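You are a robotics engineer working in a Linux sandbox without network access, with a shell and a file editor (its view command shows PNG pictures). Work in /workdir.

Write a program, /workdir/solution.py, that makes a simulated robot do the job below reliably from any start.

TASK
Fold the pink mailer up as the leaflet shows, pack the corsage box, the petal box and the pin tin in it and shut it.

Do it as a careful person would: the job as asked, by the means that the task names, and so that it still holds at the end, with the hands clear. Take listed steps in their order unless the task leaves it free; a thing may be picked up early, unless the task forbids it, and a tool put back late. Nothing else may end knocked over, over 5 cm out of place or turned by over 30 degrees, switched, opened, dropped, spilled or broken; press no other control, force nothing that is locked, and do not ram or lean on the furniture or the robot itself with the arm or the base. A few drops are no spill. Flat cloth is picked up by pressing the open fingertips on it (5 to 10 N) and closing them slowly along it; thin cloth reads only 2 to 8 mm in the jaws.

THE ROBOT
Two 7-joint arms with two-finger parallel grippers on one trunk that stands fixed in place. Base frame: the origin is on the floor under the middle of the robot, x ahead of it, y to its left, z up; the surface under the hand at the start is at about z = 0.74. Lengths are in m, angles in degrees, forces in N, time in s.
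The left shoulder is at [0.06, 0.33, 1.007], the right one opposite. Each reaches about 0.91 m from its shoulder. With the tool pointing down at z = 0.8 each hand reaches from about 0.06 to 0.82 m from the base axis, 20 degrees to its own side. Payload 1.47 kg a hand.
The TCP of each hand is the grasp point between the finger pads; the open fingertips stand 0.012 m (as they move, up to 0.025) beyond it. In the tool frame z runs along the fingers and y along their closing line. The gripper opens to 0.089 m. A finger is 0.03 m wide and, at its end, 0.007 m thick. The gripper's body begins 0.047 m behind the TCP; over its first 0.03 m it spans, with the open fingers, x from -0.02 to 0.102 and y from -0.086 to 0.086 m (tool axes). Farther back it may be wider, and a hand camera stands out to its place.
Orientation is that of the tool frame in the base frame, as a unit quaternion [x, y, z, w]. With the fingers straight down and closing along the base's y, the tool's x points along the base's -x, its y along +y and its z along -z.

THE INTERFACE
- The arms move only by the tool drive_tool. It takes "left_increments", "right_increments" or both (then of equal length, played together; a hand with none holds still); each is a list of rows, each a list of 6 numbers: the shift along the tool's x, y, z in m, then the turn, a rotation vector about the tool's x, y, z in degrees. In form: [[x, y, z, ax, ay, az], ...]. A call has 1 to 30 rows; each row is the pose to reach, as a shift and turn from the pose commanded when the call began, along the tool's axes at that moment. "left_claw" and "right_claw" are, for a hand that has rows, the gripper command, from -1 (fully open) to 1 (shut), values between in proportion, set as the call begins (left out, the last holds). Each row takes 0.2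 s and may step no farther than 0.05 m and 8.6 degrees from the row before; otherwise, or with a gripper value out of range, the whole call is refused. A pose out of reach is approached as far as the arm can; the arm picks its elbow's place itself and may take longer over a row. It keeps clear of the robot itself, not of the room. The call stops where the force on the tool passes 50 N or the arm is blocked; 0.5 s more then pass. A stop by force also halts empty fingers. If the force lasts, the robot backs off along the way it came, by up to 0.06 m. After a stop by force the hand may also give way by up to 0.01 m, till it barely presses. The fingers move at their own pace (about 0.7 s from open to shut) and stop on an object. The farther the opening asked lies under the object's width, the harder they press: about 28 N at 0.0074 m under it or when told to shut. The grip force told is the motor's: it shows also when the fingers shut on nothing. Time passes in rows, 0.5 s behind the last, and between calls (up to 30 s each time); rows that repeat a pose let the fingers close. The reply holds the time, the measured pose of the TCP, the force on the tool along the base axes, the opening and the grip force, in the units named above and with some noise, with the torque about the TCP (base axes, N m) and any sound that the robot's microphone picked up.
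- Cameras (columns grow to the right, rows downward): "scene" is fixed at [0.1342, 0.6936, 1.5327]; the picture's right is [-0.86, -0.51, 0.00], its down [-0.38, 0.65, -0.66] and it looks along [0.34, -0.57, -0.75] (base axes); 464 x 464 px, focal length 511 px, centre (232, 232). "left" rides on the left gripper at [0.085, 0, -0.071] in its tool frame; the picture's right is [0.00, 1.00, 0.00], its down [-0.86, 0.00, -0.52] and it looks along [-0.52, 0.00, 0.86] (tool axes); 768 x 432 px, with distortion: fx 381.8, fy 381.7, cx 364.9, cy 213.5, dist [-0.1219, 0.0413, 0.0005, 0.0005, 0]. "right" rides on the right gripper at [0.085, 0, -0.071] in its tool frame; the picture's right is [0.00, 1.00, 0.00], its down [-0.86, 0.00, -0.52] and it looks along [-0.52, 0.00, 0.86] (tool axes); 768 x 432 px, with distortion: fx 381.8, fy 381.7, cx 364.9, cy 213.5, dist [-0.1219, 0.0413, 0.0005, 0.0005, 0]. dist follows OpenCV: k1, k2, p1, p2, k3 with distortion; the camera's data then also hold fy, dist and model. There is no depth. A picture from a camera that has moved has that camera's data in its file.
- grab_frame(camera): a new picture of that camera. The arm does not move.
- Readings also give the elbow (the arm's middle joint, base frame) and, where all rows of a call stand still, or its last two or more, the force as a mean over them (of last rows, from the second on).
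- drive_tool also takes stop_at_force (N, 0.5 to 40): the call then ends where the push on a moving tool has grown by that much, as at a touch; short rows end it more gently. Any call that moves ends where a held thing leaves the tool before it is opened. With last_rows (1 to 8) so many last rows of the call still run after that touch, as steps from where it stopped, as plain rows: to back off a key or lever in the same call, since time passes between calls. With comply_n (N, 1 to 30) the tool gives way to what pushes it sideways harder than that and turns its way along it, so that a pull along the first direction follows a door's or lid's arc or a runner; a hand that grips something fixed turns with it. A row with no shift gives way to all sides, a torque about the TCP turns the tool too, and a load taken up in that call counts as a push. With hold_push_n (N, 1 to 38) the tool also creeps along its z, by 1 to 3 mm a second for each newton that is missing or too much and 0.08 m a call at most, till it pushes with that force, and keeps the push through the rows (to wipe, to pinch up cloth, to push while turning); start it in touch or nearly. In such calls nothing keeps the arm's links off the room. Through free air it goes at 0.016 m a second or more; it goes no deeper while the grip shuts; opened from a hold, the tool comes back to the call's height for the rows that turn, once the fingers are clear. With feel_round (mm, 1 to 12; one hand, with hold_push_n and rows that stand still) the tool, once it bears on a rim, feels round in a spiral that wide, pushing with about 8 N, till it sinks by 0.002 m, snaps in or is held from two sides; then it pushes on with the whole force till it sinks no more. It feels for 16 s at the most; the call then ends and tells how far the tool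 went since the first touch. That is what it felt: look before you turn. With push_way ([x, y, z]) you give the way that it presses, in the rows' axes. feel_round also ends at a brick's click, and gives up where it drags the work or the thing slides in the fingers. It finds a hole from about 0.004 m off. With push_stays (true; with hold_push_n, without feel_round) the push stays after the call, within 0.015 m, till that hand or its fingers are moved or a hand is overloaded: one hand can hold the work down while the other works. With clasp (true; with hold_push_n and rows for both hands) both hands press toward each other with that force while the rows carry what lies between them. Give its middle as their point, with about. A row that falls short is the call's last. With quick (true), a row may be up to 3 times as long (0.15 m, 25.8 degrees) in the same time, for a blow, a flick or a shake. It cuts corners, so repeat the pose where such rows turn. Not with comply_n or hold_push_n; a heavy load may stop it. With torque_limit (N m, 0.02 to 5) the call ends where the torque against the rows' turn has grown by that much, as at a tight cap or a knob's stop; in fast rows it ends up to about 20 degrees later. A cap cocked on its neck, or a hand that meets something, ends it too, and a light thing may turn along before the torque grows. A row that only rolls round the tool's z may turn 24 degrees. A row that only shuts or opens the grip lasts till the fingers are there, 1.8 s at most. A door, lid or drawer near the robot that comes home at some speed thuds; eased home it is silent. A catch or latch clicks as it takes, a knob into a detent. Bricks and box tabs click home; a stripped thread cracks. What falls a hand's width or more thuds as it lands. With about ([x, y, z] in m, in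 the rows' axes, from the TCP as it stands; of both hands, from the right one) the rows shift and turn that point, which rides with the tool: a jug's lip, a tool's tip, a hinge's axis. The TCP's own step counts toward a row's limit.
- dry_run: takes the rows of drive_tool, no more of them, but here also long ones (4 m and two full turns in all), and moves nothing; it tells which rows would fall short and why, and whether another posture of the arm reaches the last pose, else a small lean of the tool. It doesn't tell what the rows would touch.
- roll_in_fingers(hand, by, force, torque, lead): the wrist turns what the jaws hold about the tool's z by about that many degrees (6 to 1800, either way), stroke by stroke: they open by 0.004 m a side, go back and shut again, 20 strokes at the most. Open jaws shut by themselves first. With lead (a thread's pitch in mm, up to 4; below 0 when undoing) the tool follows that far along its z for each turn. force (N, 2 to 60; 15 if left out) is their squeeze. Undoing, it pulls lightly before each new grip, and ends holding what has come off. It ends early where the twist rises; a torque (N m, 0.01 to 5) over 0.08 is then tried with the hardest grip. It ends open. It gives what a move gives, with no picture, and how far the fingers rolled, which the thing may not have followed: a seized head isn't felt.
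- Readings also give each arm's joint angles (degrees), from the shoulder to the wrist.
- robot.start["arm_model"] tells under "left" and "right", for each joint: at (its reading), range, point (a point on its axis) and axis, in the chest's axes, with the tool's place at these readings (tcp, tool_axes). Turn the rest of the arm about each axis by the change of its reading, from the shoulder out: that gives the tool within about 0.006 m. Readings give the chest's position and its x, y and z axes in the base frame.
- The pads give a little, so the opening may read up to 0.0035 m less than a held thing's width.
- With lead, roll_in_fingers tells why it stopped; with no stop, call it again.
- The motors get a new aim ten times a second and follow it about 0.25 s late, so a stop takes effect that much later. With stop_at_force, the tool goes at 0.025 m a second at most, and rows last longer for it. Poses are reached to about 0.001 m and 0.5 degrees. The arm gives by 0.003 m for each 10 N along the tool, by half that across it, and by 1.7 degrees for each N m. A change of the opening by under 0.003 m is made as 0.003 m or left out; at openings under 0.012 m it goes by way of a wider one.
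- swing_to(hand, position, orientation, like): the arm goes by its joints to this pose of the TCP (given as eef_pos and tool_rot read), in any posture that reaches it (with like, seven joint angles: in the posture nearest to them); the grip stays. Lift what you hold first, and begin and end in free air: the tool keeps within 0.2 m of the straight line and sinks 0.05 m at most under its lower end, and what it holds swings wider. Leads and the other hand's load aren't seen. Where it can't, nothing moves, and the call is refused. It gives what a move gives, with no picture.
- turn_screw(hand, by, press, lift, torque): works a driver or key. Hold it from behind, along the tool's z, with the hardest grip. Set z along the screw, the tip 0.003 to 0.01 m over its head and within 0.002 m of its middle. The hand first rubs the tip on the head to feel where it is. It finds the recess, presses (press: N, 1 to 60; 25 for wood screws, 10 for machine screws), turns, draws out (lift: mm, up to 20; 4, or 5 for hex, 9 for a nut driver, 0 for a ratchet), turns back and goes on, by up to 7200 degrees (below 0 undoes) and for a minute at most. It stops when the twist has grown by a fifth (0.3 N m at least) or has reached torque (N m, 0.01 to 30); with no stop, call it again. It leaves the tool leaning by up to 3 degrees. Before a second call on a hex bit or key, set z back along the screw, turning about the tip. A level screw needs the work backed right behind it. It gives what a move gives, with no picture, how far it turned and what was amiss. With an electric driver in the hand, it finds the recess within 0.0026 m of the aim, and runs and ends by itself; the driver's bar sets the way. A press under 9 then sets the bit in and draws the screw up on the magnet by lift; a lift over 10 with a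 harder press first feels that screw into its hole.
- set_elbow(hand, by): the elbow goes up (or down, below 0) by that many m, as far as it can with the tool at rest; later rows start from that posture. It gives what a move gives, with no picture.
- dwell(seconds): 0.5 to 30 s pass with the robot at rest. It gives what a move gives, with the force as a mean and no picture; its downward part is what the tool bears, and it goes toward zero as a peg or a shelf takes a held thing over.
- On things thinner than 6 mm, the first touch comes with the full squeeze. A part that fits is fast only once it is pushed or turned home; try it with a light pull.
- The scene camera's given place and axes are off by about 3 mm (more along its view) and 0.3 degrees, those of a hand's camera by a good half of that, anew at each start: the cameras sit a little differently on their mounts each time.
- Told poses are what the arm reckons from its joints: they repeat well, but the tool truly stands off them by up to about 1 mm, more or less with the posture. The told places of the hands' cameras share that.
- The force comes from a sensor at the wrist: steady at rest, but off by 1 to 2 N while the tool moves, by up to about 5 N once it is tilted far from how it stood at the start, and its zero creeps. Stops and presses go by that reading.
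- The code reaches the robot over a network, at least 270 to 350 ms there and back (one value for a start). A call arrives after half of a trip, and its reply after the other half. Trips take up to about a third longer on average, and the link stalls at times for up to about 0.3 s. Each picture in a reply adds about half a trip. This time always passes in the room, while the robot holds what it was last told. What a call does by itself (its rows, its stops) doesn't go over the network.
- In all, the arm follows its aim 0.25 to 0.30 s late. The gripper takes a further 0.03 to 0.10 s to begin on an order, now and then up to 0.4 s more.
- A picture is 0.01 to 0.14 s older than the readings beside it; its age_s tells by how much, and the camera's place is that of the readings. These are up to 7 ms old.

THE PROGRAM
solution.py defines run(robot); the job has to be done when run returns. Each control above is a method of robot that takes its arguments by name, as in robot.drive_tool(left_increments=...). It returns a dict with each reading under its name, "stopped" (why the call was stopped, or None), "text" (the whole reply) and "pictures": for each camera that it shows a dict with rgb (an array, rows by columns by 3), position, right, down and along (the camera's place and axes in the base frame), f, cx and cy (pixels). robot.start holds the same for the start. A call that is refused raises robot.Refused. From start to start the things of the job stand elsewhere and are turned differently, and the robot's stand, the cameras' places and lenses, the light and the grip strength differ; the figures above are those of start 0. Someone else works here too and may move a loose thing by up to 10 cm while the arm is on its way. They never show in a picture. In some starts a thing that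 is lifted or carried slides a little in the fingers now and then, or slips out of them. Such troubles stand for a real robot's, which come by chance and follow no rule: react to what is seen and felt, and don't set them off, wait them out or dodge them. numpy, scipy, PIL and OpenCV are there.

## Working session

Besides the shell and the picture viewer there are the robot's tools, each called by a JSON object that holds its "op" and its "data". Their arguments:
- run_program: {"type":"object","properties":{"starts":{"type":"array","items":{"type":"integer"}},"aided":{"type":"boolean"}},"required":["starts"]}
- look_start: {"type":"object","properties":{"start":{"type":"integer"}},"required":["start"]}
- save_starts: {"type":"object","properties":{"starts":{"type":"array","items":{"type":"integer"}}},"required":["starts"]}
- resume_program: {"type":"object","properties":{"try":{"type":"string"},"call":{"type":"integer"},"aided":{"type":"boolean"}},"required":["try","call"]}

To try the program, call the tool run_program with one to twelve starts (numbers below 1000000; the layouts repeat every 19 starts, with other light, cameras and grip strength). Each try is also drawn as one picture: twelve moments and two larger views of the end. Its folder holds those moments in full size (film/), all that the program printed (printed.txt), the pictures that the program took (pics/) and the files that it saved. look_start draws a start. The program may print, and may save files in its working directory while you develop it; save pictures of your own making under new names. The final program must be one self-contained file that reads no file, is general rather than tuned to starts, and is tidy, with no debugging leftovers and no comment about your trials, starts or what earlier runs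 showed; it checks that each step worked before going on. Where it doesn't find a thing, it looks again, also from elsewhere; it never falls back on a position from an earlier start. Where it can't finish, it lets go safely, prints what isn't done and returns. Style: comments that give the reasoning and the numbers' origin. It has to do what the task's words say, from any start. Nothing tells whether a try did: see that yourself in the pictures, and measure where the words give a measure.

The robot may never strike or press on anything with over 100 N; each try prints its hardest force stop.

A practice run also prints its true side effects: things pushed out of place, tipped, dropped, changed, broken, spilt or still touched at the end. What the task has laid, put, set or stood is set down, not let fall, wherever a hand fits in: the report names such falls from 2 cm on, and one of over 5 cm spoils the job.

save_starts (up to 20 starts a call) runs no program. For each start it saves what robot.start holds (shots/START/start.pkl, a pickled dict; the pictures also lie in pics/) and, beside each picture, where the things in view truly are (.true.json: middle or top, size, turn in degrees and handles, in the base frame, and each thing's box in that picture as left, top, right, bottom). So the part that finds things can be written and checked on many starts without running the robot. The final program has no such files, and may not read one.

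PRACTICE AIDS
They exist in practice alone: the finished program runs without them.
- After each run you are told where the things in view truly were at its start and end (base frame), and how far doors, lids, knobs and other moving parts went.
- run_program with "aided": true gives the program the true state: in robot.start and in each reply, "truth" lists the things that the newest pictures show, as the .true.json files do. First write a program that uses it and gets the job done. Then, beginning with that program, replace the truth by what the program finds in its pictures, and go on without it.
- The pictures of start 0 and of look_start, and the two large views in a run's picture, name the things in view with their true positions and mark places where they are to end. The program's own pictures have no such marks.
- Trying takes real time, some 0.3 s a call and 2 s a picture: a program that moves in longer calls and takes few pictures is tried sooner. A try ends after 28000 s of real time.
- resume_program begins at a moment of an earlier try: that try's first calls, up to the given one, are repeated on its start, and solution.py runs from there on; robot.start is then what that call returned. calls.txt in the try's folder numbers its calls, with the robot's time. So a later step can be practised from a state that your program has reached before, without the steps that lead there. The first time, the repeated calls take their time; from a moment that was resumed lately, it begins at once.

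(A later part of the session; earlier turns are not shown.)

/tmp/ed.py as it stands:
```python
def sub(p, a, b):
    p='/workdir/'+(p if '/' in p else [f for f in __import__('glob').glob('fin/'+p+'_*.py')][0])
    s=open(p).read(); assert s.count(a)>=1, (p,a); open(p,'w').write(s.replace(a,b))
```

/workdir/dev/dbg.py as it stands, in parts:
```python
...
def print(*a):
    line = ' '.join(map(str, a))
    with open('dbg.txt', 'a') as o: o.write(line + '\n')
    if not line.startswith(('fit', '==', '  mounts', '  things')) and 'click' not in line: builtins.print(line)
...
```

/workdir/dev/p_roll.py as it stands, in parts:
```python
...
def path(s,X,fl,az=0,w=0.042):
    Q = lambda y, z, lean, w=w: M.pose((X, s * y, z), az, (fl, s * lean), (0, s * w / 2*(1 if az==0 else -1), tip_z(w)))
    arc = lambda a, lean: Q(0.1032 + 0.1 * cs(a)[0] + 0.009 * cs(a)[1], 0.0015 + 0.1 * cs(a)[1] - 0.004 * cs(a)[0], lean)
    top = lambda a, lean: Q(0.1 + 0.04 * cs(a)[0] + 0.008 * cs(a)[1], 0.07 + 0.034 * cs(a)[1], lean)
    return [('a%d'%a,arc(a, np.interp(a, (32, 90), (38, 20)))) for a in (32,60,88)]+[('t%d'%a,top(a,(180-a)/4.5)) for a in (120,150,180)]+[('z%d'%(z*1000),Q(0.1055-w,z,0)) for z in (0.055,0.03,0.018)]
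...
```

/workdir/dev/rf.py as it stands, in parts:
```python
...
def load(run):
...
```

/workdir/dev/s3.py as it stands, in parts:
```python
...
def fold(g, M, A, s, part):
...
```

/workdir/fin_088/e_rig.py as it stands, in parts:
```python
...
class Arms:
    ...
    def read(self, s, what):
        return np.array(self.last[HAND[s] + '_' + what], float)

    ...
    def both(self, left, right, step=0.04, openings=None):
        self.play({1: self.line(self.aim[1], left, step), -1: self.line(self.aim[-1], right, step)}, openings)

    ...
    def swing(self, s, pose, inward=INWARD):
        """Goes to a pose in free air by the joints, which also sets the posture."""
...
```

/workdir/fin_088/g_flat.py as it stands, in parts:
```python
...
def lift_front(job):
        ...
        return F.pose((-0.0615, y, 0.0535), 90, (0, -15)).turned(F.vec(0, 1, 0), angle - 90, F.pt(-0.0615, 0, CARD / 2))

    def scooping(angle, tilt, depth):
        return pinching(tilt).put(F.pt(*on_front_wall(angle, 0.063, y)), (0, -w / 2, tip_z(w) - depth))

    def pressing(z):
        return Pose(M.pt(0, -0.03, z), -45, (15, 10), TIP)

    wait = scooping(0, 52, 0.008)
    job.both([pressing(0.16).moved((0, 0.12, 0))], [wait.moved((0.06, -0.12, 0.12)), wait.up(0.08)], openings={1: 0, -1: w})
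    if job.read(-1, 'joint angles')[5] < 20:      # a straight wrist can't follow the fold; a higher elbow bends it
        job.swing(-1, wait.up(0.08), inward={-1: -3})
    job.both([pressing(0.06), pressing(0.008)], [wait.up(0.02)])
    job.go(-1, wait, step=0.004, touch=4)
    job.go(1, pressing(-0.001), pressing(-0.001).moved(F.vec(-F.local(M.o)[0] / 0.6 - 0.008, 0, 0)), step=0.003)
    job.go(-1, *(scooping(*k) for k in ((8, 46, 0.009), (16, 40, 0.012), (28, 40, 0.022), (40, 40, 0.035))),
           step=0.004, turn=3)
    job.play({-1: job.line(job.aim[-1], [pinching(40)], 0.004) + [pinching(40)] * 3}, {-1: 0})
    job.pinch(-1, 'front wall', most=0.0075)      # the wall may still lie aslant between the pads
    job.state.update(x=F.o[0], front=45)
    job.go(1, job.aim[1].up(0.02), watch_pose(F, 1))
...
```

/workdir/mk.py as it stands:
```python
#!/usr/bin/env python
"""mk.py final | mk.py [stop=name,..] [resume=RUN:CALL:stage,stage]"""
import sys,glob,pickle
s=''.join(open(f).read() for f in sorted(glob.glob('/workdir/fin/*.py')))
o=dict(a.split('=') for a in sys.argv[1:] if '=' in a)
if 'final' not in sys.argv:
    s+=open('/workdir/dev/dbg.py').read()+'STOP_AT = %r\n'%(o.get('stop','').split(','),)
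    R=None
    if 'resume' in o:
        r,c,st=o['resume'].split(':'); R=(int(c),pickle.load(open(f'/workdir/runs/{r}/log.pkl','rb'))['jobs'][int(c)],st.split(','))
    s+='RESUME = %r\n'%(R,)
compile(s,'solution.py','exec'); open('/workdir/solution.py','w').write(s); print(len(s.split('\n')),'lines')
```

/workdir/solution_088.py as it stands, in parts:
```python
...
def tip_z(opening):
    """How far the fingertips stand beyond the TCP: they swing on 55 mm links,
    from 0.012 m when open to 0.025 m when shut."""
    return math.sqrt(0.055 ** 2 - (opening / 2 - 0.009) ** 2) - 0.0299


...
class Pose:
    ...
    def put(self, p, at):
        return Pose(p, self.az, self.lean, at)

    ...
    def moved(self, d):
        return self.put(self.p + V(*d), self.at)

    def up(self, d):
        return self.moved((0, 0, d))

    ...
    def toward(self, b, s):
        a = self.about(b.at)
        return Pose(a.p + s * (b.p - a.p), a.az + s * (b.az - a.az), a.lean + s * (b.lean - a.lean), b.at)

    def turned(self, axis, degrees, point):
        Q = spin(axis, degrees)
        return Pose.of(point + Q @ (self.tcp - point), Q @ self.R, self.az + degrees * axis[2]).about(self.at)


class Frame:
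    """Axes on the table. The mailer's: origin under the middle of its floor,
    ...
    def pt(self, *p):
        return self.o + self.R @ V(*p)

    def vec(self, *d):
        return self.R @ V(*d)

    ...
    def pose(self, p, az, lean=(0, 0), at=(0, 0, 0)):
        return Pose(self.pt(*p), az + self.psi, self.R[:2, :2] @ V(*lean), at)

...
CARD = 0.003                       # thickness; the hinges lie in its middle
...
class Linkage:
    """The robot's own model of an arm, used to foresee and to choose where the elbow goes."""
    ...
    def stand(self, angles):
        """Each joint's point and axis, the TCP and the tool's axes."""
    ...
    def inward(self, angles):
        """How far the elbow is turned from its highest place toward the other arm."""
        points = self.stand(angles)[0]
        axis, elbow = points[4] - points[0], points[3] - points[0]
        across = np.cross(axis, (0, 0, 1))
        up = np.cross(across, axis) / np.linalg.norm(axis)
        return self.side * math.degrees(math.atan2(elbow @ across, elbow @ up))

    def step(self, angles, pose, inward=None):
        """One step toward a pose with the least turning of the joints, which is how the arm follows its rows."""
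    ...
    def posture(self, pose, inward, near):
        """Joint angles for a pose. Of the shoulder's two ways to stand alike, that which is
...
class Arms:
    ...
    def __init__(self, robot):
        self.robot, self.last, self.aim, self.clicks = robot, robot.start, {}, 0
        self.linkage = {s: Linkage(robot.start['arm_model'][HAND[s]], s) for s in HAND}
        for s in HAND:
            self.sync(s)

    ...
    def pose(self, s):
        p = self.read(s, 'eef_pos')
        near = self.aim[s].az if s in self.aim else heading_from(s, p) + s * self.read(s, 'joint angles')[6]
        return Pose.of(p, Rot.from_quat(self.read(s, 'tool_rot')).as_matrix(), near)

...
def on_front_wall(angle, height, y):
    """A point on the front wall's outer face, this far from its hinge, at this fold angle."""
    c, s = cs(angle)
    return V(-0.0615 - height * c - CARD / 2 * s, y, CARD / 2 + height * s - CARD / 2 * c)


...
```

```bash
cd /workdir && cut -c1-420 runs/091_start134/trace.txt; grep -h -A0 "lift_front" runs/0[5-7]*/trace.txt | head -0; for r in $(ls -d runs/0[5-7]*_start{1,2,7,8,12,13,16,18,26,57,102,116} 2>/dev/null); do [ -f $r/trace.txt ] && grep -m1 -B0 -A2 "lift_front" $r/trace.txt | grep -E "^#" | sed -E 's/ F\[[^]]*\] w[0-9.]+//g; s/l \[[^]]*\] \| //; s/q \[[^]]*\] //' | awk -v r=${r#runs/} 'NR<=2{printf "%s %s\n", r, $0}' | cut -c1-130; done | tail -30
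```

```text
#34 t=53 lift_front:1174 | l [380, 316, 917] F[0, 0, 0] w0.0 | r [290, 25, 889] F[0, 0, 0] w30.1 |  | q [17, -20, -18, 144, 0, 64, -96] [176, 37, -103, 155, 42, 16, -70] ey-266
#35 t=56 lift_front:1174 | l [356, 298, 922] F[0, 0, 0] w0.0 | r [207, 122, 847] F[0, 0, 0] w30.1 |  | q [12, -20, -12, 143, 6, 70, -54] [172, 107, -91, 138, 92, 63, -58] ey-241
   >> right hand out of reach, approached as far as the arm can: row 6 (row 6: the arm would meet the robot's body; short by 0.016 m and 0.0 degrees)
059_start2 #33 t=59 lift_front:1145 | r [-148, -63, 43] |  | [-67, -21, 147, 135, -76, 24, 59] ey-186
059_start2 #34 t=61 lift_front:1147 | r [-148, -62, 22] |  | [-68, -24, 149, 133, -79, 23, 64] ey-169
059_start8 #33 t=58 lift_front:1145 | r [-147, -94, 42] |  | [-62, -24, 142, 133, -72, 22, 56] ey-178
059_start8 #34 t=60 lift_front:1147 | r [-146, -94, 22] |  | [-64, -27, 143, 132, -74, 20, 60] ey-162
063_start12 #39 t=68 lift_front:1160 | r [-49, -176, 149] |  | [-74, 18, 135, 151, -70, 33, 8] ey-372
063_start12 #40 t=69 lift_front:1160 | r [-49, -175, 149] |  | [-96, 14, 156, 152, -63, 27, 4] ey-356 SET_ELBOW
064_start16 #33 t=57 lift_front:1162 | r [-54, -176, 148] |  | [-74, 18, 135, 151, -70, 33, 9] ey-374
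064_start16 #34 t=58 lift_front:1162 | r [-54, -176, 148] |  | [-95, 14, 155, 152, -64, 27, 5] ey-356 SET_ELBOW
064_start18 #38 t=67 lift_front:1162 | r [-57, -174, 149] |  | [-72, 18, 134, 151, -71, 34, 11] ey-373
064_start18 #39 t=68 lift_front:1162 | r [-57, -173, 149] |  | [-94, 14, 155, 151, -64, 28, 7] ey-355 SET_ELBOW
064_start26 #29 t=42 lift_front:1162 | r [-70, -183, 146] |  | [-80, 18, 144, 154, -76, 34, 25] ey-373
064_start26 #30 t=44 lift_front:1162 | r [-144, -67, 102] |  | [-68, -10, 150, 136, -69, 32, 48] ey-232
064_start57 #32 t=53 lift_front:1162 | r [-56, -176, 148] |  | [-73, 18, 134, 151, -72, 33, 12] ey-372
064_start57 #33 t=54 lift_front:1162 | r [-55, -176, 148] |  | [-93, 14, 153, 152, -66, 28, 8] ey-357 SET_ELBOW
066_start102 #26 t=39 lift_front:1168 | r [-148, -69, 103] |  | [-14, -52, 104, 140, 40, 16, -31] ey-222
066_start102 #27 t=42 swing:818 | r [-148, -69, 102] |  | [62, 9, 21, 136, -75, 38, 51] ey-237 SWING_TO
073_start102 #26 t=39 lift_front:1172 | r [-147, -68, 100] |  | [-15, -52, 104, 140, 37, 16, -28] ey-219
073_start102 #27 t=43 swing:822 | r [-149, -68, 102] |  | [62, 9, 22, 136, -75, 39, 50] ey-236 SWING_TO
073_start8 #33 t=58 lift_front:1172 | r [-147, -94, 102] |  | [-17, -48, 106, 140, 29, 13, -23] ey-214
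073_start8 #34 t=62 swing:822 | r [-146, -93, 102] |  | [66, 10, 18, 134, -74, 38, 50] ey-230 SWING_TO
075_start1 #33 t=59 lift_front:1171 | r [-150, -66, 102] |  | [93, 9, -10, 136, -71, 34, 48] ey-235
075_start1 #34 t=61 lift_front:1174 | r [-150, -66, 42] |  | [97, 19, -16, 134, -80, 29, 61] ey-188
075_start13 #38 t=73 lift_front:1171 | r [-146, -93, 102] |  | [114, 11, -32, 135, -68, 30, 47] ey-228
075_start13 #39 t=75 lift_front:1174 | r [-146, -93, 42] |  | [115, 22, -35, 133, -74, 23, 58] ey-180
075_start16 #33 t=56 lift_front:1171 | r [-74, -181, 145] |  | [100, -18, -36, 154, -77, 33, 26] ey-375
075_start16 #34 t=58 lift_front:1171 | r [-151, -65, 102] |  | [105, 9, -24, 137, -70, 32, 48] ey-234
075_start7 #26 t=41 lift_front:1171 | r [-148, -62, 102] |  | [96, 9, -14, 136, -71, 34, 49] ey-233
075_start7 #27 t=43 lift_front:1174 | r [-148, -62, 42] |  | [99, 19, -18, 134, -80, 29, 61] ey-186
077_start116 #33 t=58 lift_front:1171 | r [-151, -65, 101] |  | [-15, -49, 104, 141, 34, 14, -27] ey-221
077_start116 #34 t=61 swing:821 | r [-150, -65, 102] |  | [62, 9, 21, 136, -76, 38, 51] ey-239 SWING_TO
```

```bash
cd /workdir && cat > /tmp/appr.py <<'E'
import pickle,glob,numpy as np,importlib.util
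sp=importlib.util.spec_from_file_location('S','/workdir/solution_088.py'); S=importlib.util.module_from_spec(sp); sp.loader.exec_module(S)
from types import SimpleNamespace
globals().update({k:v for k,v in vars(S).items() if not k.startswith('__')})
st=pickle.load(open(sorted(glob.glob('/workdir/shots/*/start.pkl'))[0],'rb'))
L=Linkage(st['arm_model']['right'],-1)
for q in ([96,9,-14,136,-71,34,49],[114,11,-32,135,-68,30,47],[62,9,21,136,-75,38,51],[172,107,-91,138,92,63,-58],[-15,-52,104,140,37,16,-28],[90,20,-47,108,17,59,-130]):
    q=np.array(q,float); print(q,'inward %.0f'%L.inward(q),'wrist',np.round(L.stand(q)[0][4],3),'elbow',np.round(L.stand(q)[0][3],3))
def waitpose(ex,Y):
    F=Frame(ex+0.112,Y,0); w=0.03; y=np.clip(0.14-Y,-0.085,-0.06)
    pin=lambda a:F.pose((-0.0615,y,0.0535),90,(0,-15)).turned(F.vec(0,1,0),a-90,F.pt(-0.0615,0,CARD/2))
    return pin(52).put(F.pt(*on_front_wall(0,0.063,y)),(0,-w/2,tip_z(w)-0.008))
def line(a,b,n): return [a.toward(b,k/n) for k in range(1,n+1)]
for ex,Y in ((0.21,0.2),(0.21,0.3),(0.26,0.2),(0.36,0.2)):
  W=waitpose(ex,Y)
  for d,inw in (((0.1,0,0.15),0),((0.1,0,0.15),-5),((0.08,0,0.15),-3),((0.05,0,0.17),-3),((0,0,0.17),-3)):
    P=W.moved(d); q=L.posture(P,inw,np.array([90,20,-47,108,17,59,-130.])); q0=q.copy(); err=np.linalg.norm(L.stand(q)[2]-P.tcp)
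    m=q[5]
    for r in line(P,W.up(0.08),5):
        for _ in range(4): q=L.step(q,r)
        m=min(m,q[5])
    print(ex,Y,d,inw,np.round(q0).astype(int),'err %.3f'%err,'ey %.0f'%(1e3*L.stand(q0)[0][3][1]),'->',np.round(q).astype(int),'inw %.0f minj6 %.0f'%(L.inward(q),m))
E
python /tmp/appr.py
```

```text
[ 96.   9. -14. 136. -71.  34.  49.] inward 2 wrist [0.107 0.024 1.054] elbow [ 0.063 -0.233  1.288]
[114.  11. -32. 135. -68.  30.  47.] inward 6 wrist [0.103 0.03  1.054] elbow [ 0.045 -0.228  1.286]
[ 62.   9.  21. 136. -75.  38.  51.] inward -3 wrist [0.108 0.024 1.056] elbow [ 0.088 -0.238  1.289]
[172. 107. -91. 138.  92.  63. -58.] inward 107 wrist [0.02  0.018 0.986] elbow [-0.21  -0.239  0.922]
[-15. -52. 104. 140.  37.  16. -28.] inward 50 wrist [0.034 0.01  0.993] elbow [-0.157 -0.219  1.177]
[  90.   20.  -47.  108.   17.   59. -130.] inward 15 wrist [0.354 0.017 1.158] elbow [ 0.098 -0.196  1.27 ]
0.21 0.2 (0.1, 0, 0.15) 0 [ 69   3   0 133 -66  30  28] err 0.000 ey -269 -> [ 77   9   6 136 -74  36  50] inw -1 minj6 30
0.21 0.2 (0.1, 0, 0.15) -5 [  9   6  61 132 -70  34  30] err 0.000 ey -276 -> [ 24  17  62 135 -83  49  53] inw -15 minj6 34
0.21 0.2 (0.08, 0, 0.15) -3 [ 11   3  61 133 -68  35  31] err 0.000 ey -277 -> [ 24  17  61 135 -83  49  53] inw -15 minj6 35
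0.21 0.2 (0.05, 0, 0.17) -3 [131  -4 -53 134 -63  39  29] err 0.000 ey -293 -> [132  13 -51 137 -64  27  45] inw 10 minj6 27
0.21 0.2 (0, 0, 0.17) -3 [124  -4 -40 135 -61  44  33] err 0.000 ey -297 -> [123  11 -41 137 -67  30  46] inw 7 minj6 30
0.21 0.3 (0.1, 0, 0.15) 0 [ 73  14   0 118 -60  34  25] err 0.000 ey -212 -> [ 82  20   3 121 -68  39  44] inw -1 minj6 34
0.21 0.3 (0.1, 0, 0.15) -5 [ 55  15  19 117 -65  38  27] err 0.000 ey -217 -> [ 65  21  21 120 -73  44  46] inw -8 minj6 38
0.21 0.3 (0.08, 0, 0.15) -3 [ 64  14  12 118 -63  38  28] err 0.000 ey -217 -> [ 71  20  14 120 -71  42  45] inw -5 minj6 38
0.21 0.3 (0.05, 0, 0.17) -3 [ 65  11  15 119 -60  42  27] err 0.000 ey -229 -> [ 70  20  15 120 -71  42  45] inw -5 minj6 42
0.21 0.3 (0, 0, 0.17) -3 [ 70  10  17 120 -58  46  31] err 0.000 ey -230 -> [ 71  20  14 120 -71  42  45] inw -5 minj6 42
0.26 0.2 (0.1, 0, 0.15) 0 [ 62   6   0 129 -66  26  24] err 0.000 ey -257 -> [ 70  10   5 134 -78  32  47] inw -1 minj6 26
0.26 0.2 (0.1, 0, 0.15) -5 [ 24   8  39 129 -71  30  26] err 0.000 ey -267 -> [ 34  13  43 134 -83  39  49] inw -9 minj6 30
0.26 0.2 (0.08, 0, 0.15) -3 [ 33   5  32 130 -69  30  27] err 0.000 ey -267 -> [ 41  12  36 134 -82  37  49] inw -7 minj6 30
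0.26 0.2 (0.05, 0, 0.17) -3 [-14   3  84 132 -64  34  25] err 0.000 ey -284 -> [ 13  23  67 134 -89  50  50] inw -21 minj6 34
0.26 0.2 (0, 0, 0.17) -3 [131  -4 -53 134 -63  39  29] err 0.000 ey -293 -> [127  16 -55 136 -65  20  41] inw 13 minj6 20
0.36 0.2 (0.1, 0, 0.15) 0 [ 51  15   0 119 -64  19  12] err 0.000 ey -233 -> [ 61  15   0 128 -83  24  41] inw -0 minj6 19
0.36 0.2 (0.1, 0, 0.15) -5 [ 34  16  19 119 -70  23  15] err 0.000 ey -246 -> [ 43  16  20 128 -86  28  42] inw -5 minj6 23
0.36 0.2 (0.08, 0, 0.15) -3 [ 41  13  13 121 -68  23  17] err 0.000 ey -245 -> [ 48  16  14 128 -85  27  42] inw -4 minj6 23
0.36 0.2 (0.05, 0, 0.17) -3 [ 37   8  20 124 -65  26  16] err 0.000 ey -261 -> [ 43  16  19 128 -86  28  42] inw -5 minj6 26
0.36 0.2 (0, 0, 0.17) -3 [ 25   5  38 129 -65  30  21] err 0.000 ey -273 -> [ 29  18  34 128 -89  32  42] inw -10 minj6 30
```

```bash
cd /workdir && python - <<'E'
exec(open('/tmp/ed.py').read())
sub('g', """    wait = scooping(0, 52, 0.008)
    job.both([pressing(0.16).moved((0, 0.12, 0))], [wait.moved((0.06, -0.12, 0.12)), wait.up(0.08)], openings={1: 0, -1: w})
    if job.read(-1, 'joint angles')[5] < 20:      # a straight wrist can't follow the fold; a higher elbow bends it
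        job.swing(-1, wait.up(0.08), inward={-1: -3})
""", """    # Only with its elbow at the highest does the right arm clear the trunk and keep its wrist bent for the fold.
    wait = scooping(0, 52, 0.008)
    job.swing(-1, wait.moved((0.1, 0, 0.15)), inward={-1: 0})
    job.both([pressing(0.16).moved((0, 0.12, 0))], [wait.up(0.08)], openings={1: 0, -1: w})
""")
E
python mk.py resume=090_start134:33:lift_front
```

```text
2003 lines
```

{"op": "resume_program", "data": {"try": "089_start134", "call": 32, "aided": true}}

```text
start 134: the program ran to its end; ended at 90 s after 15 calls; force stops 0; side effects: none; picture: runs/092_start134/film.png
truly, at the start (base frame, m): pink mailer middle [0.343, 0.181, 0.741], turned -123.0 degrees; corsage box middle [0.448, -0.217, 0.756], turned 93.0 degrees; pink mailer inside top [0.346, 0.179, 0.743], turned -123.0 degrees; petal box middle [0.533, -0.214, 0.755], turned 93.0 degrees; pin tin middle [0.618, -0.21, 0.754], turned 93.0 degrees; order board middle [0.533, -0.214, 0.743], turned 93.0 degrees; pink mailer back wall middle [0.421, 0.13, 0.741], turned to -0.0 degrees (shut 90.0, open 0.0); pink mailer right back ear middle [0.351, 0.024, 0.741], turned to 0.0 degrees (shut 90.0, open 0.0); pink mailer right outer wall middle [0.269, 0.068, 0.741], turned to 0.0 degrees (shut 90.0, open 0.0); pink mailer right lid wing middle [0.436, -0.017, 0.741], turned to 0.0 degrees (shut 90.0, open 0.0); pink mailer lid middle [0.498, 0.08, 0.741], turned to 0.0 degrees (shut 90.0, open 0.0); pink mailer front wall middle [0.265, 0.231, 0.741], turned to 0.0 degrees (shut 90.0, open 0.0); pink mailer right wall top middle [0.25, 0.038, 0.741], turned to 0.0 degrees (shut 90.0, open 0.0); pink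 mailer left back ear middle [0.489, 0.238, 0.741], turned to 0.0 degrees (shut 90.0, open 0.0); pink mailer left outer wall middle [0.417, 0.294, 0.741], turned to 0.0 degrees (shut 90.0, open 0.0); pink mailer right front ear middle [0.197, 0.124, 0.741], turned to -0.0 degrees (shut 90.0, open 0.0)
truly, at the end (base frame, m): pink mailer middle [0.39, 0.198, 0.742], turned -89.0 degrees; pink mailer inside top [0.394, 0.198, 0.743], turned -89.0 degrees; pin tin middle [0.618, -0.21, 0.754], turned 93.0 degrees; pink mailer right inner wall middle [0.395, -0.007, 0.742], turned to -0.0 degrees (shut 90.0, open 0.0); pink mailer left inner wall middle [0.385, 0.402, 0.742], turned to -0.0 degrees (shut 90.0, open 0.0); pink mailer right wall top middle [0.394, 0.028, 0.742], turned to 0.5 degrees (shut 90.0, open 0.0); pink mailer left wall top middle [0.386, 0.367, 0.742], turned to 0.4 degrees (shut 90.0, open 0.0); pink mailer right outer wall middle [0.393, 0.063, 0.742], turned to -0.0 degrees (shut 90.0, open 0.0); pink mailer left outer wall middle [0.387, 0.332, 0.742], turned to -0.0 degrees (shut 90.0, open 0.0); pink mailer right front ear middle [0.311, 0.068, 0.764], turned to 0.1 degrees (shut 90.0, open 0.0); pink mailer left front ear middle [0.305, 0.323, 0.764], turned to 0.2 degrees (shut 90.0, open 0.0); pink mailer left back ear middle [0.479, 0.327, 0.742], turned to 0.1 degrees (shut 90.0, open 0.0); pink mailer right back ear middle [0.485, 0.072, 0.742], turned to 0.1 degrees (shut 90.0, open 0.0); pink mailer left lid wing middle [0.573, 0.317, 0.742], turned to 0.1 degrees (shut 90.0, open 0.0); pink mailer right lid wing middle [0.578, 0.087, 0.742], turned to 0.1 degrees (shut 90.0, open 0.0); order board middle [0.533, -0.214, 0.743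], turned 93.0 degrees
truly, parts that move: pink mailer back wall turns from 90 (shut) to 0 (open) degrees: -0 at the start, -0 to 3.8 on the way, -0 at the end; pink mailer right back ear turns from 90 (shut) to 0 (open) degrees: 0 at the start, 0 to 0.1 on the way, 0.1 at the end; pink mailer right outer wall turns from 90 (shut) to 0 (open) degrees: 0 at the start, 0 to 0.2 on the way, -0 at the end; pink mailer right lid wing turns from 90 (shut) to 0 (open) degrees: 0 at the start, 0 to 0.1 on the way, 0.1 at the end; pink mailer lid turns from 90 (shut) to 0 (open) degrees: 0 at the start, 0 to 0 on the way, 0 at the end; pink mailer front wall turns from 90 (shut) to 0 (open) degrees: 0 at the start, 0 to 87.5 on the way, 47.4 at the end; pink mailer right wall top turns from 90 (shut) to 0 (open) degrees: 0 at the start, 0 to 0.5 on the way, 0.5 at the end; pink mailer left back ear turns from 90 (shut) to 0 (open) degrees: 0 at the start, 0 to 0.1 on the way, 0.1 at the end
done
```

```bash
cd /workdir && cat > /tmp/q.sh <<'E'
q() { sed -E 's/ F\[[^]]*\] w[0-9.]+//g; s/l \[[^]]*\] \| //; s/q \[[^]]*\] //' | cut -c1-150; }
E
. /tmp/q.sh; cat runs/092_start134/trace.txt | q; awk '{printf "%s:%s ", $1,$2}' runs/089_start136/calls.txt | wc -w; ls runs/089_start136/film
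```

```text
#34 t=55 swing:822 | r [-45, -68, 172] |  | [75, 2, -6, 133, -65, 30, 28] ey-269 SWING_TO
#35 t=59 lift_front:1176 | r [-146, -68, 102] |  | [82, 8, 1, 136, -73, 36, 49] ey-237
#36 t=61 lift_front:1177 | r [-146, -68, 42] |  | [82, 18, 0, 134, -84, 34, 62] ey-191
#37 t=63 lift_front:1178 | r [-145, -68, 22] |  | [82, 22, 0, 133, -87, 34, 66] ey-175
#38 t=68 lift_front:1179 | r [-122, -68, 22] |  | [82, 21, 0, 133, -87, 34, 66] ey-176
#39 t=72 lift_front:1180 | r [-97, -60, 46] | front=37 | [87, 22, -2, 131, -91, 44, 67] ey-172
#40 t=74 lift_front:1182 | r [-103, -59, 36] | front=39 | [88, 23, -2, 131, -92, 45, 70] ey-166
#41 t=75 pinch:809 | r [-103, -60, 36] | front=39 | [88, 23, -2, 131, -92, 45, 70] ey-166
#42 t=78 lift_front:1185 | r [-103, -60, 36] | front=39 | [88, 23, -2, 132, -92, 46, 70] ey-166
#43 t=82 lift_front:1186 | r [-61, -60, 62] | front=88 back=2 | [33, 19, 32, 132, -9, 18, -21] ey-232
#44 t=84 lift_front:1190 | r [-61, -59, 70] | front=84 back=4 | [28, 22, 32, 127, -8, 22, -26] ey-235
#45 t=86 lift_front:1191 | r [-82, -57, 169] | front=47 | [22, 9, 39, 123, 3, 37, -33] ey-267
#46 t=89 swing:822 | r [16, -239, 210] | front=47 | [-60, -35, 70, 142, 91, 84, -125] ey-172 SWING_TO
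451
00_0s.png
01_32s.png
02_71s.png
03_102s.png
04_151s.png
05_220s.png
06_306s.png
07_421s.png
08_579s.png
09_680s.png
10_801s.png
11_923s.png
```

```bash
cd /workdir && python mk.py
```

```text
2003 lines
```

{"op": "run_program", "data": {"starts": [136,121], "aided": true}}

```text
start 136: the program ran to its end; ended at 708 s after 350 calls; force stops 0; side effects: none; picture: runs/093_start136/film.png
truly, at the start (base frame, m): pink mailer middle [0.479, 0.035, 0.741], turned -137.0 degrees; corsage box middle [0.331, -0.241, 0.756], turned 68.0 degrees; pink mailer inside top [0.481, 0.032, 0.743], turned -137.0 degrees; petal box middle [0.41, -0.272, 0.755], turned 68.0 degrees; pin tin middle [0.489, -0.303, 0.754], turned 68.0 degrees; pink mailer front wall middle [0.415, 0.102, 0.741], turned to 0.0 degrees (shut 90.0, open 0.0); pink mailer back wall middle [0.543, -0.033, 0.741], turned to -0.0 degrees (shut 90.0, open 0.0); pink mailer left outer wall middle [0.577, 0.128, 0.741], turned to 0.0 degrees (shut 90.0, open 0.0); pink mailer left front ear middle [0.508, 0.189, 0.741], turned to -0.0 degrees (shut 90.0, open 0.0); pink mailer right outer wall middle [0.381, -0.058, 0.741], turned to 0.0 degrees (shut 90.0, open 0.0); pink mailer right front ear middle [0.323, 0.014, 0.741], turned to -0.0 degrees (shut 90.0, open 0.0); order board middle [0.41, -0.272, 0.743], turned 68.0 degrees; pink mailer left wall top middle [0.602, 0.152, 0.741], turned to 0.0 degrees (shut 90.0, open 0.0); pink mailer right wall top middle [0.355, -0.082, 0.741], turned to 0.0 degrees (shut 90.0, open 0.0); pink mailer left back ear middle [0.634, 0.056, 0.741], turned to 0.0 degrees (shut 90.0, open 0.0); pink mailer right back ear middle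 [0.449, -0.119, 0.741], turned to 0.0 degrees (shut 90.0, open 0.0)
truly, at the end (base frame, m): pink mailer left wall top middle [0.44, 0.307, 0.804], turned to 92.6 degrees (shut 90.0, open 0.0); pink mailer left outer wall middle [0.44, 0.31, 0.773], turned to 89.6 degrees (shut 90.0, open 0.0); pink mailer left lid wing middle [0.441, 0.299, 0.779], turned to 89.0 degrees (shut 90.0, open 0.0); pink mailer left inner wall middle [0.44, 0.303, 0.773], turned to 86.8 degrees (shut 90.0, open 0.0); pink mailer right wall top middle [0.444, 0.107, 0.805], turned to 89.1 degrees (shut 90.0, open 0.0); pink mailer lid middle [0.443, 0.207, 0.802], turned to 91.5 degrees (shut 90.0, open 0.0); pink mailer tuck flap middle [0.383, 0.206, 0.772], turned to 88.1 degrees (shut 90.0, open 0.0); pink mailer back wall middle [0.503, 0.208, 0.773], turned to 90.7 degrees (shut 90.0, open 0.0); pink mailer front wall middle [0.38, 0.206, 0.773], turned to 89.7 degrees (shut 90.0, open 0.0); pink mailer right outer wall middle [0.445, 0.103, 0.773], turned to 89.6 degrees (shut 90.0, open 0.0); pink mailer right inner wall middle [0.444, 0.111, 0.774], turned to 90.3 degrees (shut 90.0, open 0.0); pink mailer right lid wing middle [0.445, 0.12, 0.779], turned to 103.2 degrees (shut 90.0, open 0.0); order board middle [0.41, -0.272, 0.743], turned 68.0 degrees
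truly, parts that move: pink mailer front wall turns from 90 (shut) to 0 (open) degrees: 0 at the start, 0 to 160.4 on the way, 89.7 at the end; pink mailer back wall turns from 90 (shut) to 0 (open) degrees: -0 at the start, -0 to 163.3 on the way, 90.7 at the end; pink mailer left outer wall turns from 90 (shut) to 0 (open) degrees: 0 at the start, 0 to 90.4 on the way, 89.6 at the end; pink mailer left front ear turns from 90 (shut) to 0 (open) degrees: -0 at the start, -75.3 to 163.1 on the way, 89.5 at the end; pink mailer right outer wall turns from 90 (shut) to 0 (open) degrees: 0 at the start, -0.6 to 90.4 on the way, 89.6 at the end; pink mailer right front ear turns from 90 (shut) to 0 (open) degrees: -0 at the start, -75.3 to 169.1 on the way, 89.5 at the end; pink mailer left wall top turns from 90 (shut) to 0 (open) degrees: 0 at the start, 0 to 99 on the way, 92.6 at the end; pink mailer right wall top turns from 90 (shut) to 0 (open) degrees: 0 at the start, 0 to 98.9 on the way, 89.1 at the end
The mailer is folded, packed and shut.

start 121: the program ran to its end; ended at 689 s after 336 calls; force stops 0; side effects: none; picture: runs/093_start121/film.png
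truly, at the start (base frame, m): pink mailer middle [0.37, 0.181, 0.741], turned -90.0 degrees; corsage box middle [0.266, -0.149, 0.756], turned 84.0 degrees; pink mailer inside top [0.374, 0.181, 0.743], turned -90.0 degrees; petal box middle [0.351, -0.158, 0.755], turned 84.0 degrees; pin tin middle [0.436, -0.167, 0.754], turned 84.0 degrees; order board middle [0.351, -0.158, 0.743], turned 84.0 degrees; pink mailer back wall middle [0.463, 0.18, 0.741], turned to -0.0 degrees (shut 90.0, open 0.0); pink mailer left outer wall middle [0.37, 0.316, 0.741], turned to 0.0 degrees (shut 90.0, open 0.0); pink mailer left back ear middle [0.462, 0.308, 0.741], turned to 0.0 degrees (shut 90.0, open 0.0); pink mailer left wall top middle [0.37, 0.351, 0.741], turned to 0.0 degrees (shut 90.0, open 0.0); pink mailer front wall middle [0.277, 0.181, 0.741], turned to 0.0 degrees (shut 90.0, open 0.0); pink mailer right inner wall middle [0.369, -0.023, 0.741], turned to 0.0 degrees (shut 90.0, open 0.0); pink mailer left front ear middle [0.278, 0.309, 0.741], turned to -0.0 degrees (shut 90.0, open 0.0); pink mailer lid middle [0.554, 0.18, 0.741], turned to -0.0 degrees (shut 90.0, open 0.0); pink mailer left inner wall middle [0.37, 0.385, 0.741], turned to 0.0 degrees (shut 90.0, open 0.0); pink mailer left lid wing middle [0.555, 0.296, 0.741], turned to 0.0 degrees (shut 90.0, open 0.0)
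truly, at the end (base frame, m): pink mailer middle [0.446, 0.204, 0.741], turned -89.0 degrees; pink mailer left wall top middle [0.444, 0.304, 0.804], turned to 92.5 degrees (shut 90.0, open 0.0); pink mailer left outer wall middle [0.444, 0.308, 0.773], turned to 89.6 degrees (shut 90.0, open 0.0); pink mailer left lid wing middle [0.445, 0.296, 0.779], turned to 89.0 degrees (shut 90.0, open 0.0); pink mailer left inner wall middle [0.444, 0.3, 0.773], turned to 86.8 degrees (shut 90.0, open 0.0); pink mailer right wall top middle [0.447, 0.104, 0.804], turned to 91.2 degrees (shut 90.0, open 0.0); pink mailer lid middle [0.447, 0.204, 0.802], turned to 91.5 degrees (shut 90.0, open 0.0); pink mailer right outer wall middle [0.447, 0.101, 0.773], turned to 89.6 degrees (shut 90.0, open 0.0); pink mailer tuck flap middle [0.387, 0.203, 0.772], turned to 88.1 degrees (shut 90.0, open 0.0); pink mailer front wall middle [0.384, 0.203, 0.773], turned to 89.7 degrees (shut 90.0, open 0.0); pink mailer back wall middle [0.507, 0.205, 0.773], turned to 90.7 degrees (shut 90.0, open 0.0); pink mailer right inner wall middle [0.447, 0.108, 0.773], turned to 88.1 degrees (shut 90.0, open 0.0); pink mailer right lid wing middle [0.448, 0.117, 0.779], turned to 103.2 degrees (shut 90.0, open 0.0); order board middle [0.351, -0.158, 0.743], turned 84.0 degrees; mailer leaflet middle [0.839, 0.329, 0.873], turned -107.0 degrees
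truly, parts that move: pink mailer back wall turns from 90 (shut) to 0 (open) degrees: -0 at the start, -0.2 to 155.8 on the way, 90.7 at the end; pink mailer left outer wall turns from 90 (shut) to 0 (open) degrees: 0 at the start, 0 to 90.4 on the way, 89.6 at the end; pink mailer left back ear turns from 90 (shut) to 0 (open) degrees: 0 at the start, -53.4 to 153.5 on the way, 89.6 at the end; pink mailer left wall top turns from 90 (shut) to 0 (open) degrees: 0 at the start, 0 to 98.4 on the way, 92.5 at the end; pink mailer front wall turns from 90 (shut) to 0 (open) degrees: 0 at the start, 0 to 160.6 on the way, 89.7 at the end; pink mailer right inner wall turns from 90 (shut) to 0 (open) degrees: 0 at the start, 0 to 108.2 on the way, 88.1 at the end; pink mailer left front ear turns from 90 (shut) to 0 (open) degrees: -0 at the start, -76 to 165.8 on the way, 89.5 at the end; pink mailer lid turns from 90 (shut) to 0 (open) degrees: -0 at the start, -69.5 to 91.5 on the way, 91.5 at the end
The mailer is folded, packed and shut.
```

```bash
cd /workdir && . /tmp/q.sh; for s in 136 121; do grep -E "^==" runs/093_start$s/dbg.txt | sed -E 's/np.float64//; s/== //' | tr '\n' ';' | cut -c1-1200; echo; grep -E "lift_front" -B1 runs/093_start$s/trace.txt | head -4 | q; done; awk '$4=="grab_frame"{g=g" "$1"@"int($2)} END{print g}' runs/089_start136/calls.txt | cut -c1-1400
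```

```text
survey #0 t=0;calibrate #8 t=12;lift_front #38 t=66;crease_front((0.0215),) #53 t=106;fold_back((0.073),) #68 t=140;fold_ears(1,) #111 t=212;fold_ears(-1,) #134 t=257;raise_side(-1,) #157 t=301;raise_side(1,) #166 t=320;square_back(1,) #184 t=352;roll_side(1,) #191 t=365;roll_side(-1,) #209 t=405;pack('corsage box',) #239 t=470;pack('petal box',) #255 t=501;pack('pin tin',) #271 t=533;fold_lid_parts #287 t=567;shut_lid #327 t=645;tuck_flap #327 t=645;

#39 t=72 swing:822 | r [-48, -67, 172] |  | [60, 6, 1, 130, -66, 26, 23] ey-258 SWING_TO
#40 t=76 lift_front:1176 | r [-148, -67, 102] |  | [68, 10, 7, 135, -79, 32, 48] ey-234
#41 t=78 lift_front:1177 | r [-148, -68, 41] |  | [68, 19, 6, 132, -91, 32, 61] ey-192
#42 t=80 lift_front:1178 | r [-148, -67, 22] |  | [69, 23, 6, 131, -95, 32, 65] ey-178
survey #0 t=0;calibrate #11 t=15;lift_front #28 t=38;crease_front((0.0215),) #43 t=79;fold_back((0.073),) #58 t=113;fold_ears(1,) #100 t=189;fold_ears(-1,) #123 t=233;raise_side(-1,) #146 t=281;raise_side(1,) #155 t=301;square_back(1,) #173 t=333;roll_side(1,) #180 t=348;roll_side(-1,) #196 t=385;pack('corsage box',) #226 t=448;pack('petal box',) #242 t=479;pack('pin tin',) #258 t=511;fold_lid_parts #274 t=544;shut_lid #314 t=626;tuck_flap #314 t=626;

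#29 t=43 swing:822 | r [-47, -68, 172] |  | [65, 2, 4, 133, -66, 30, 28] ey-270 SWING_TO
#30 t=48 lift_front:1176 | r [-147, -70, 103] |  | [72, 8, 11, 136, -74, 36, 50] ey-238
#31 t=50 lift_front:1177 | r [-147, -69, 42] |  | [75, 18, 7, 134, -85, 35, 62] ey-193
#32 t=52 lift_front:1178 | r [-147, -70, 22] |  | [76, 21, 6, 133, -89, 35, 66] ey-178
 3@8 4@8 5@9 7@12 8@13 10@15 11@15 17@34 18@34 23@47 24@48 29@57 30@57 31@58 32@58 34@62 35@62 37@66 38@66 51@102 52@102 55@108 56@109 61@119 62@119 76@158 77@159 80@166 81@166 86@176 87@177 101@214 102@215 105@221 106@222 111@232 112@233 126@271 127@272 141@306 142@307 145@311 146@311 174@365 175@365 177@368 178@368 187@382 188@383 207@424 208@424 213@433 214@433 230@467 231@468 239@487 240@487 245@495 246@495 257@518 258@519 264@532 265@532 282@574 283@574 288@583 289@584 308@627 309@628 316@640 322@655 328@667 329@668 332@674 338@687 344@699 345@699 348@706 354@719 360@733 361@734 367@746 368@746 400@813 401@813 404@822 405@822 407@825 408@825 428@862 429@862 442@900 443@900 450@922 451@922
```

```bash
cd /workdir && for r in 089_start136 093_start136 076_start112; do echo $r; awk '$4=="grab_frame"{if(p!="g")printf " [%d+%d@%d]",$1,$1-l,$2; l=$1; p="g"; next}{p="d"} END{print ""}' runs/$r/calls.txt | sed -E 's/\[[0-9]+\+/[/g' | cut -c1-900; done; sed -n 1,80p fin/h_walls.py
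```

```text
089_start136
 [3@8] [2@12] [2@15] [6@34] [5@47] [5@57] [2@62] [2@66] [13@102] [3@108] [5@119] [14@158] [3@166] [5@176] [14@214] [3@221] [5@232] [14@271] [14@306] [3@311] [28@365] [2@368] [9@382] [19@424] [5@433] [16@467] [8@487] [5@495] [11@518] [6@532] [17@574] [5@583] [19@627] [7@640] [6@655] [6@667] [3@674] [6@687] [6@699] [3@706] [6@719] [6@733] [6@746] [32@813] [3@822] [2@825] [20@862] [13@900] [7@922]
093_start136
 [3@8] [2@12] [2@15] [6@33] [5@47] [5@57] [2@62] [2@66] [14@105] [14@139] [3@144] [28@197] [2@199] [9@214] [19@257] [5@265] [16@301] [8@320] [5@328] [11@352] [6@365] [17@405] [5@414] [19@461] [7@474] [6@488] [6@501] [3@507] [6@520] [6@533] [3@539] [6@553] [6@567] [6@578] [32@645] [13@683] [8@706]
076_start112
 [3@8] [2@12] [2@15] [6@33] [5@46] [2@52] [2@56] [14@96] [3@104] [5@114] [14@154] [3@162] [5@173] [14@213] [3@221] [5@233] [14@274] [16@312] [3@317] [27@372] [2@376] [9@391] [19@434] [5@443] [16@482] [8@504] [5@513] [11@538] [6@553] [18@599] [5@608] [20@658] [7@672] [6@686] [6@699] [3@705] [6@719] [6@733] [3@741] [6@755] [6@771] [6@782] [33@856] [13@897] [8@922]


# ---------------------------------------------------------------- back wall, ears and side walls

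def lifting_pose(M, s):
    """A deeper hold on the front wall than hold_pose, to lift the blank by."""
    return M.pose((-0.0615, 0.05 * s, 0.045), -90 * s, (0, 25 * s))


def fold_back(job, deepest):
    """The left hand works the back wall by the lid's wing. If the blank still lies flat, the right
    hand first lifts it into a ramp so that the wing can be reached. With the lid kept upright, the
    wall is then pressed down to 160 degrees, till the grip is at the height given."""
    reach = 0.475 - 0.45 * (job.box.o[1] - WORK_Y)     # farther out, the left arm is too short for the wing
    if job.box.o[0] > reach:
        job.choose_station(max(reach - 0.025, job.edge.o[0] + 0.085), BLANK)
        job.drag(-1)
    M = job.hold(-1, 0, lifting_pose)
    P, axis, front_hinge = job.aim[-1], M.vec(0, 1, 0), M.pt(-0.0615, 0, CARD / 2)
    LIFT = 0.17                                        # leaves room for the gripper under the wing
    ramp = -math.degrees(math.asin(LIFT / 0.3635))     # the flap's end stays on the table

    def lifted(h):
        return P.turned(axis, 12 * h / LIFT, front_hinge).up(h)

    def wing(h, floor, wall, lid, along=0.058):
        """The grip on the wing; floor, wall and lid are angles against the table."""
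        hinge = front_hinge + V(0, 0, h) + sum(M.vec(size * cs(a)[0], 0, size * cs(a)[1])
                                               for size, a in ((0.123, floor), (0.063, wall)))
        return Pose(hinge + M.vec(along, 0.092, 0), M.psi, M.vec(0, 72, 0)[:2]).back(0.026).turned(axis, -lid, hinge)

    def move(a, b, n):
        steps = np.linspace(a, b, n + 1)[1:]
        job.play({1: job.line(job.aim[1], [wing(*k) for k in steps]), -1: [lifted(k[0]) for k in steps]})
        return b

    if job.angle('back') < 45:
        at = (LIFT, ramp, ramp, ramp, 0.058)
        near = wing(*at).back(0.055).up(-0.018)
        job.both([near.moved((0, 0.02, 0.08))], [P.up(0.03), lifted(LIFT)], step=0.03, openings={1: 0.04})
        job.go(1, near)
        job.go(1, wing(*at).up(-0.004), wing(*at), step=0.01)
        job.pinch(1, 'wing')
        at = move(at, (0.07, -3, 0, 2, 0.058), 8)
        at = move(at, (0, 0, 40, 42, 0.058), 10)
        job.state.update({'back': 45, 'L wing': 8})
    else:
        at = (0, 0, job.angle('back'), job.lid_angle, 0.058)
        job.go(1, wing(*at).back(0.07), opening=0.05)
        job.go(1, wing(*at), step=0.015)
        job.pinch(1, 'wing')
    at = move(at, (0, 0, 85, 85, 0.058), 9)
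    at = move(at, (0, 0, 150, 85, 0.058), 13)
    job.state.update({'back': 80, 'lid': -25, 'L back ear': -36, 'R back ear': -36})
    for wall in range(156, 200, 4):
        at = move(at, (0, 0, wall, 85, 0.058), 2)
        if job.pose(1).tcp[2] < TABLE + deepest or job.push(1) > 45:
            break

    # The wing has crept some 4 mm in the pads. The lid's fold, bent back meanwhile, is
    # bent 15 degrees forward, so that the lid stands nearly upright by itself.
    at = move(at, (0, 0, 90, 85, 0.054), 14)
    at = move(at, (0, 0, 82, 97, 0.054), 3)
    move(at, (0, 0, 88, 78, 0.054), 4)
    job.release(1, 0.045, job.aim[1].back(0.07), job.aim[1].back(0.12).up(0.04))
    job.swing(1, watch_pose(M, 1))
    job.let_go()
    job.go(-1, hold_pose(M, -1).up(0.13))
    job.look({'back': 86, 'lid': -8}, sweep(40, 100, 'back') + sweep(-45, 15, 'lid'))


# The finger's lean along x and y for each angle of an ear, chosen to keep the
# gripper's body off the lid's wing (back ear, +1) and off the front wall (front ear, -1).
EAR_LEANS = {1: np.array([(-15, 15, 50), (0, 12, 50), (45, -8, 45), (90, -16, 32), (130, -18, 18), (165, -20, 10)]),
             -1: np.array([(-65, -10, 0), (0, -10, 5), (45, -6, 18), (90, 0, 22), (130, 8, 16), (165, 12, 10)])}


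EAR_IN = 72    # an ear at this angle is pushed the rest of the way by the side wall
```

View /workdir/runs/089_start136/film.png

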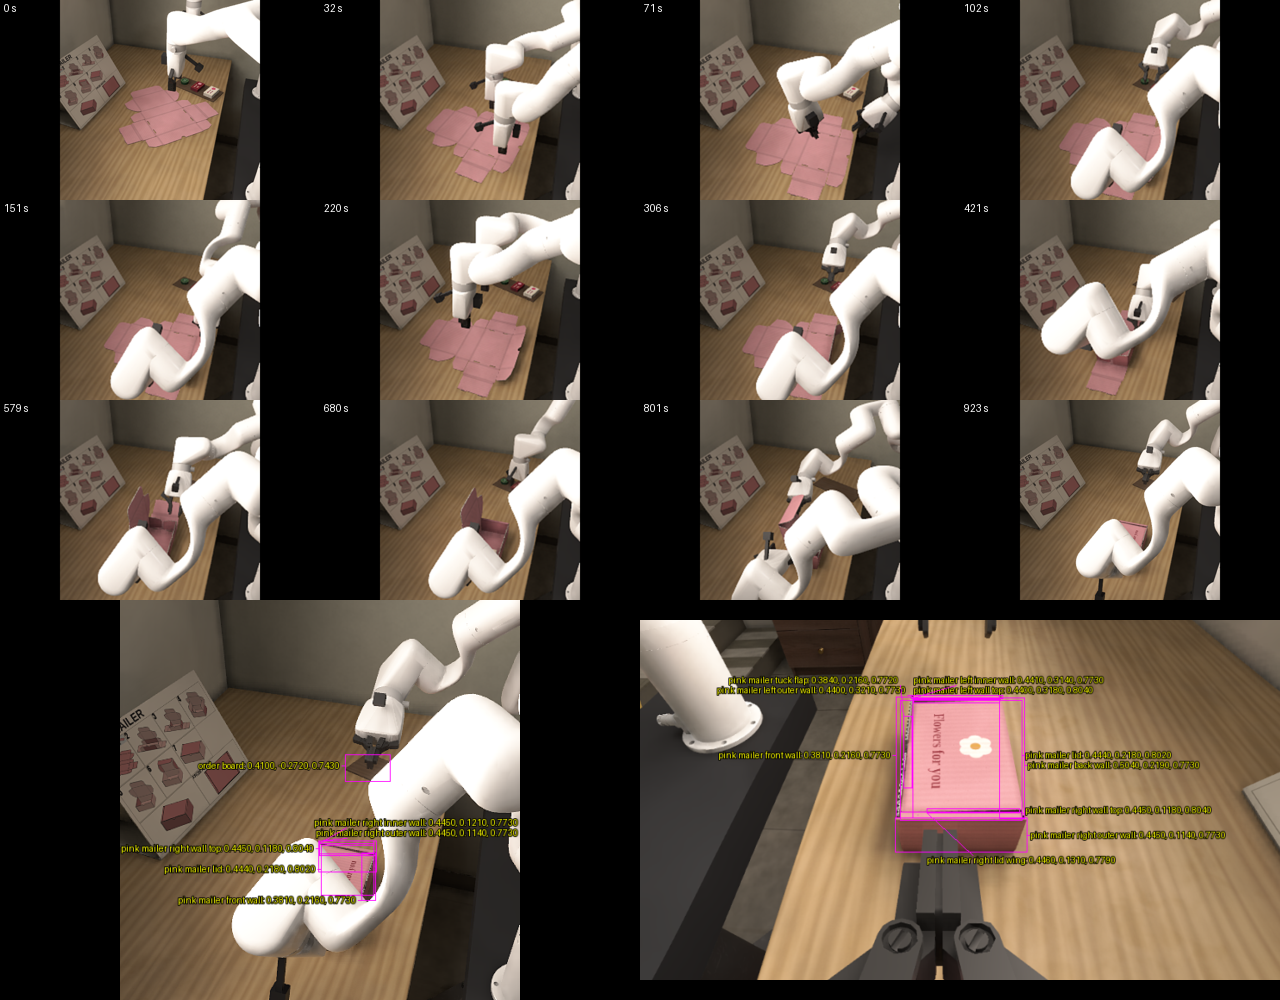

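```bash
cd /workdir && python - <<'E'
import glob,os
from PIL import Image,ImageDraw
def pics(d):
    n=[int(l.split()[0]) for l in open(d+'/calls.txt') if 'grab_frame' in l]
    return n
rows=[]
for d,calls in (('runs/089_start136',(51,76,101,126)),('runs/076_start112',None)):
    fs=sorted(glob.glob(d+'/pics/*.png'),key=lambda f:(int(os.path.basename(f).split('_')[0])))
    g=pics(d); fs=[f for f in fs if int(os.path.basename(f).split('_')[0])>0]
    print(d,len(g),len(fs),[os.path.basename(f) for f in fs[:3]])
    if calls is None:
        calls=[b for a,b in zip(g,g[1:]) if b-a>=13][:4]; print(calls)
    rows.append([fs[g.index(c)] for c in calls]); rows.append([fs[g.index(c)+1] for c in calls])
W,H=448,252; im=Image.new('RGB',(W*4,H*4))
for j,r in enumerate(rows):
    for i,f in enumerate(r):
        x=Image.open(f).resize((W,H)); ImageDraw.Draw(x).text((3,3),f[5:],fill='yellow'); im.paste(x,(W*i,H*j))
im.save('/tmp/m.png')
E
```

```text
runs/089_start136 95 95 ['004_scene.png', '005_right.png', '006_left.png']
runs/076_start112 87 87 ['004_scene.png', '005_right.png', '006_left.png']
[46, 71, 96, 121]
```

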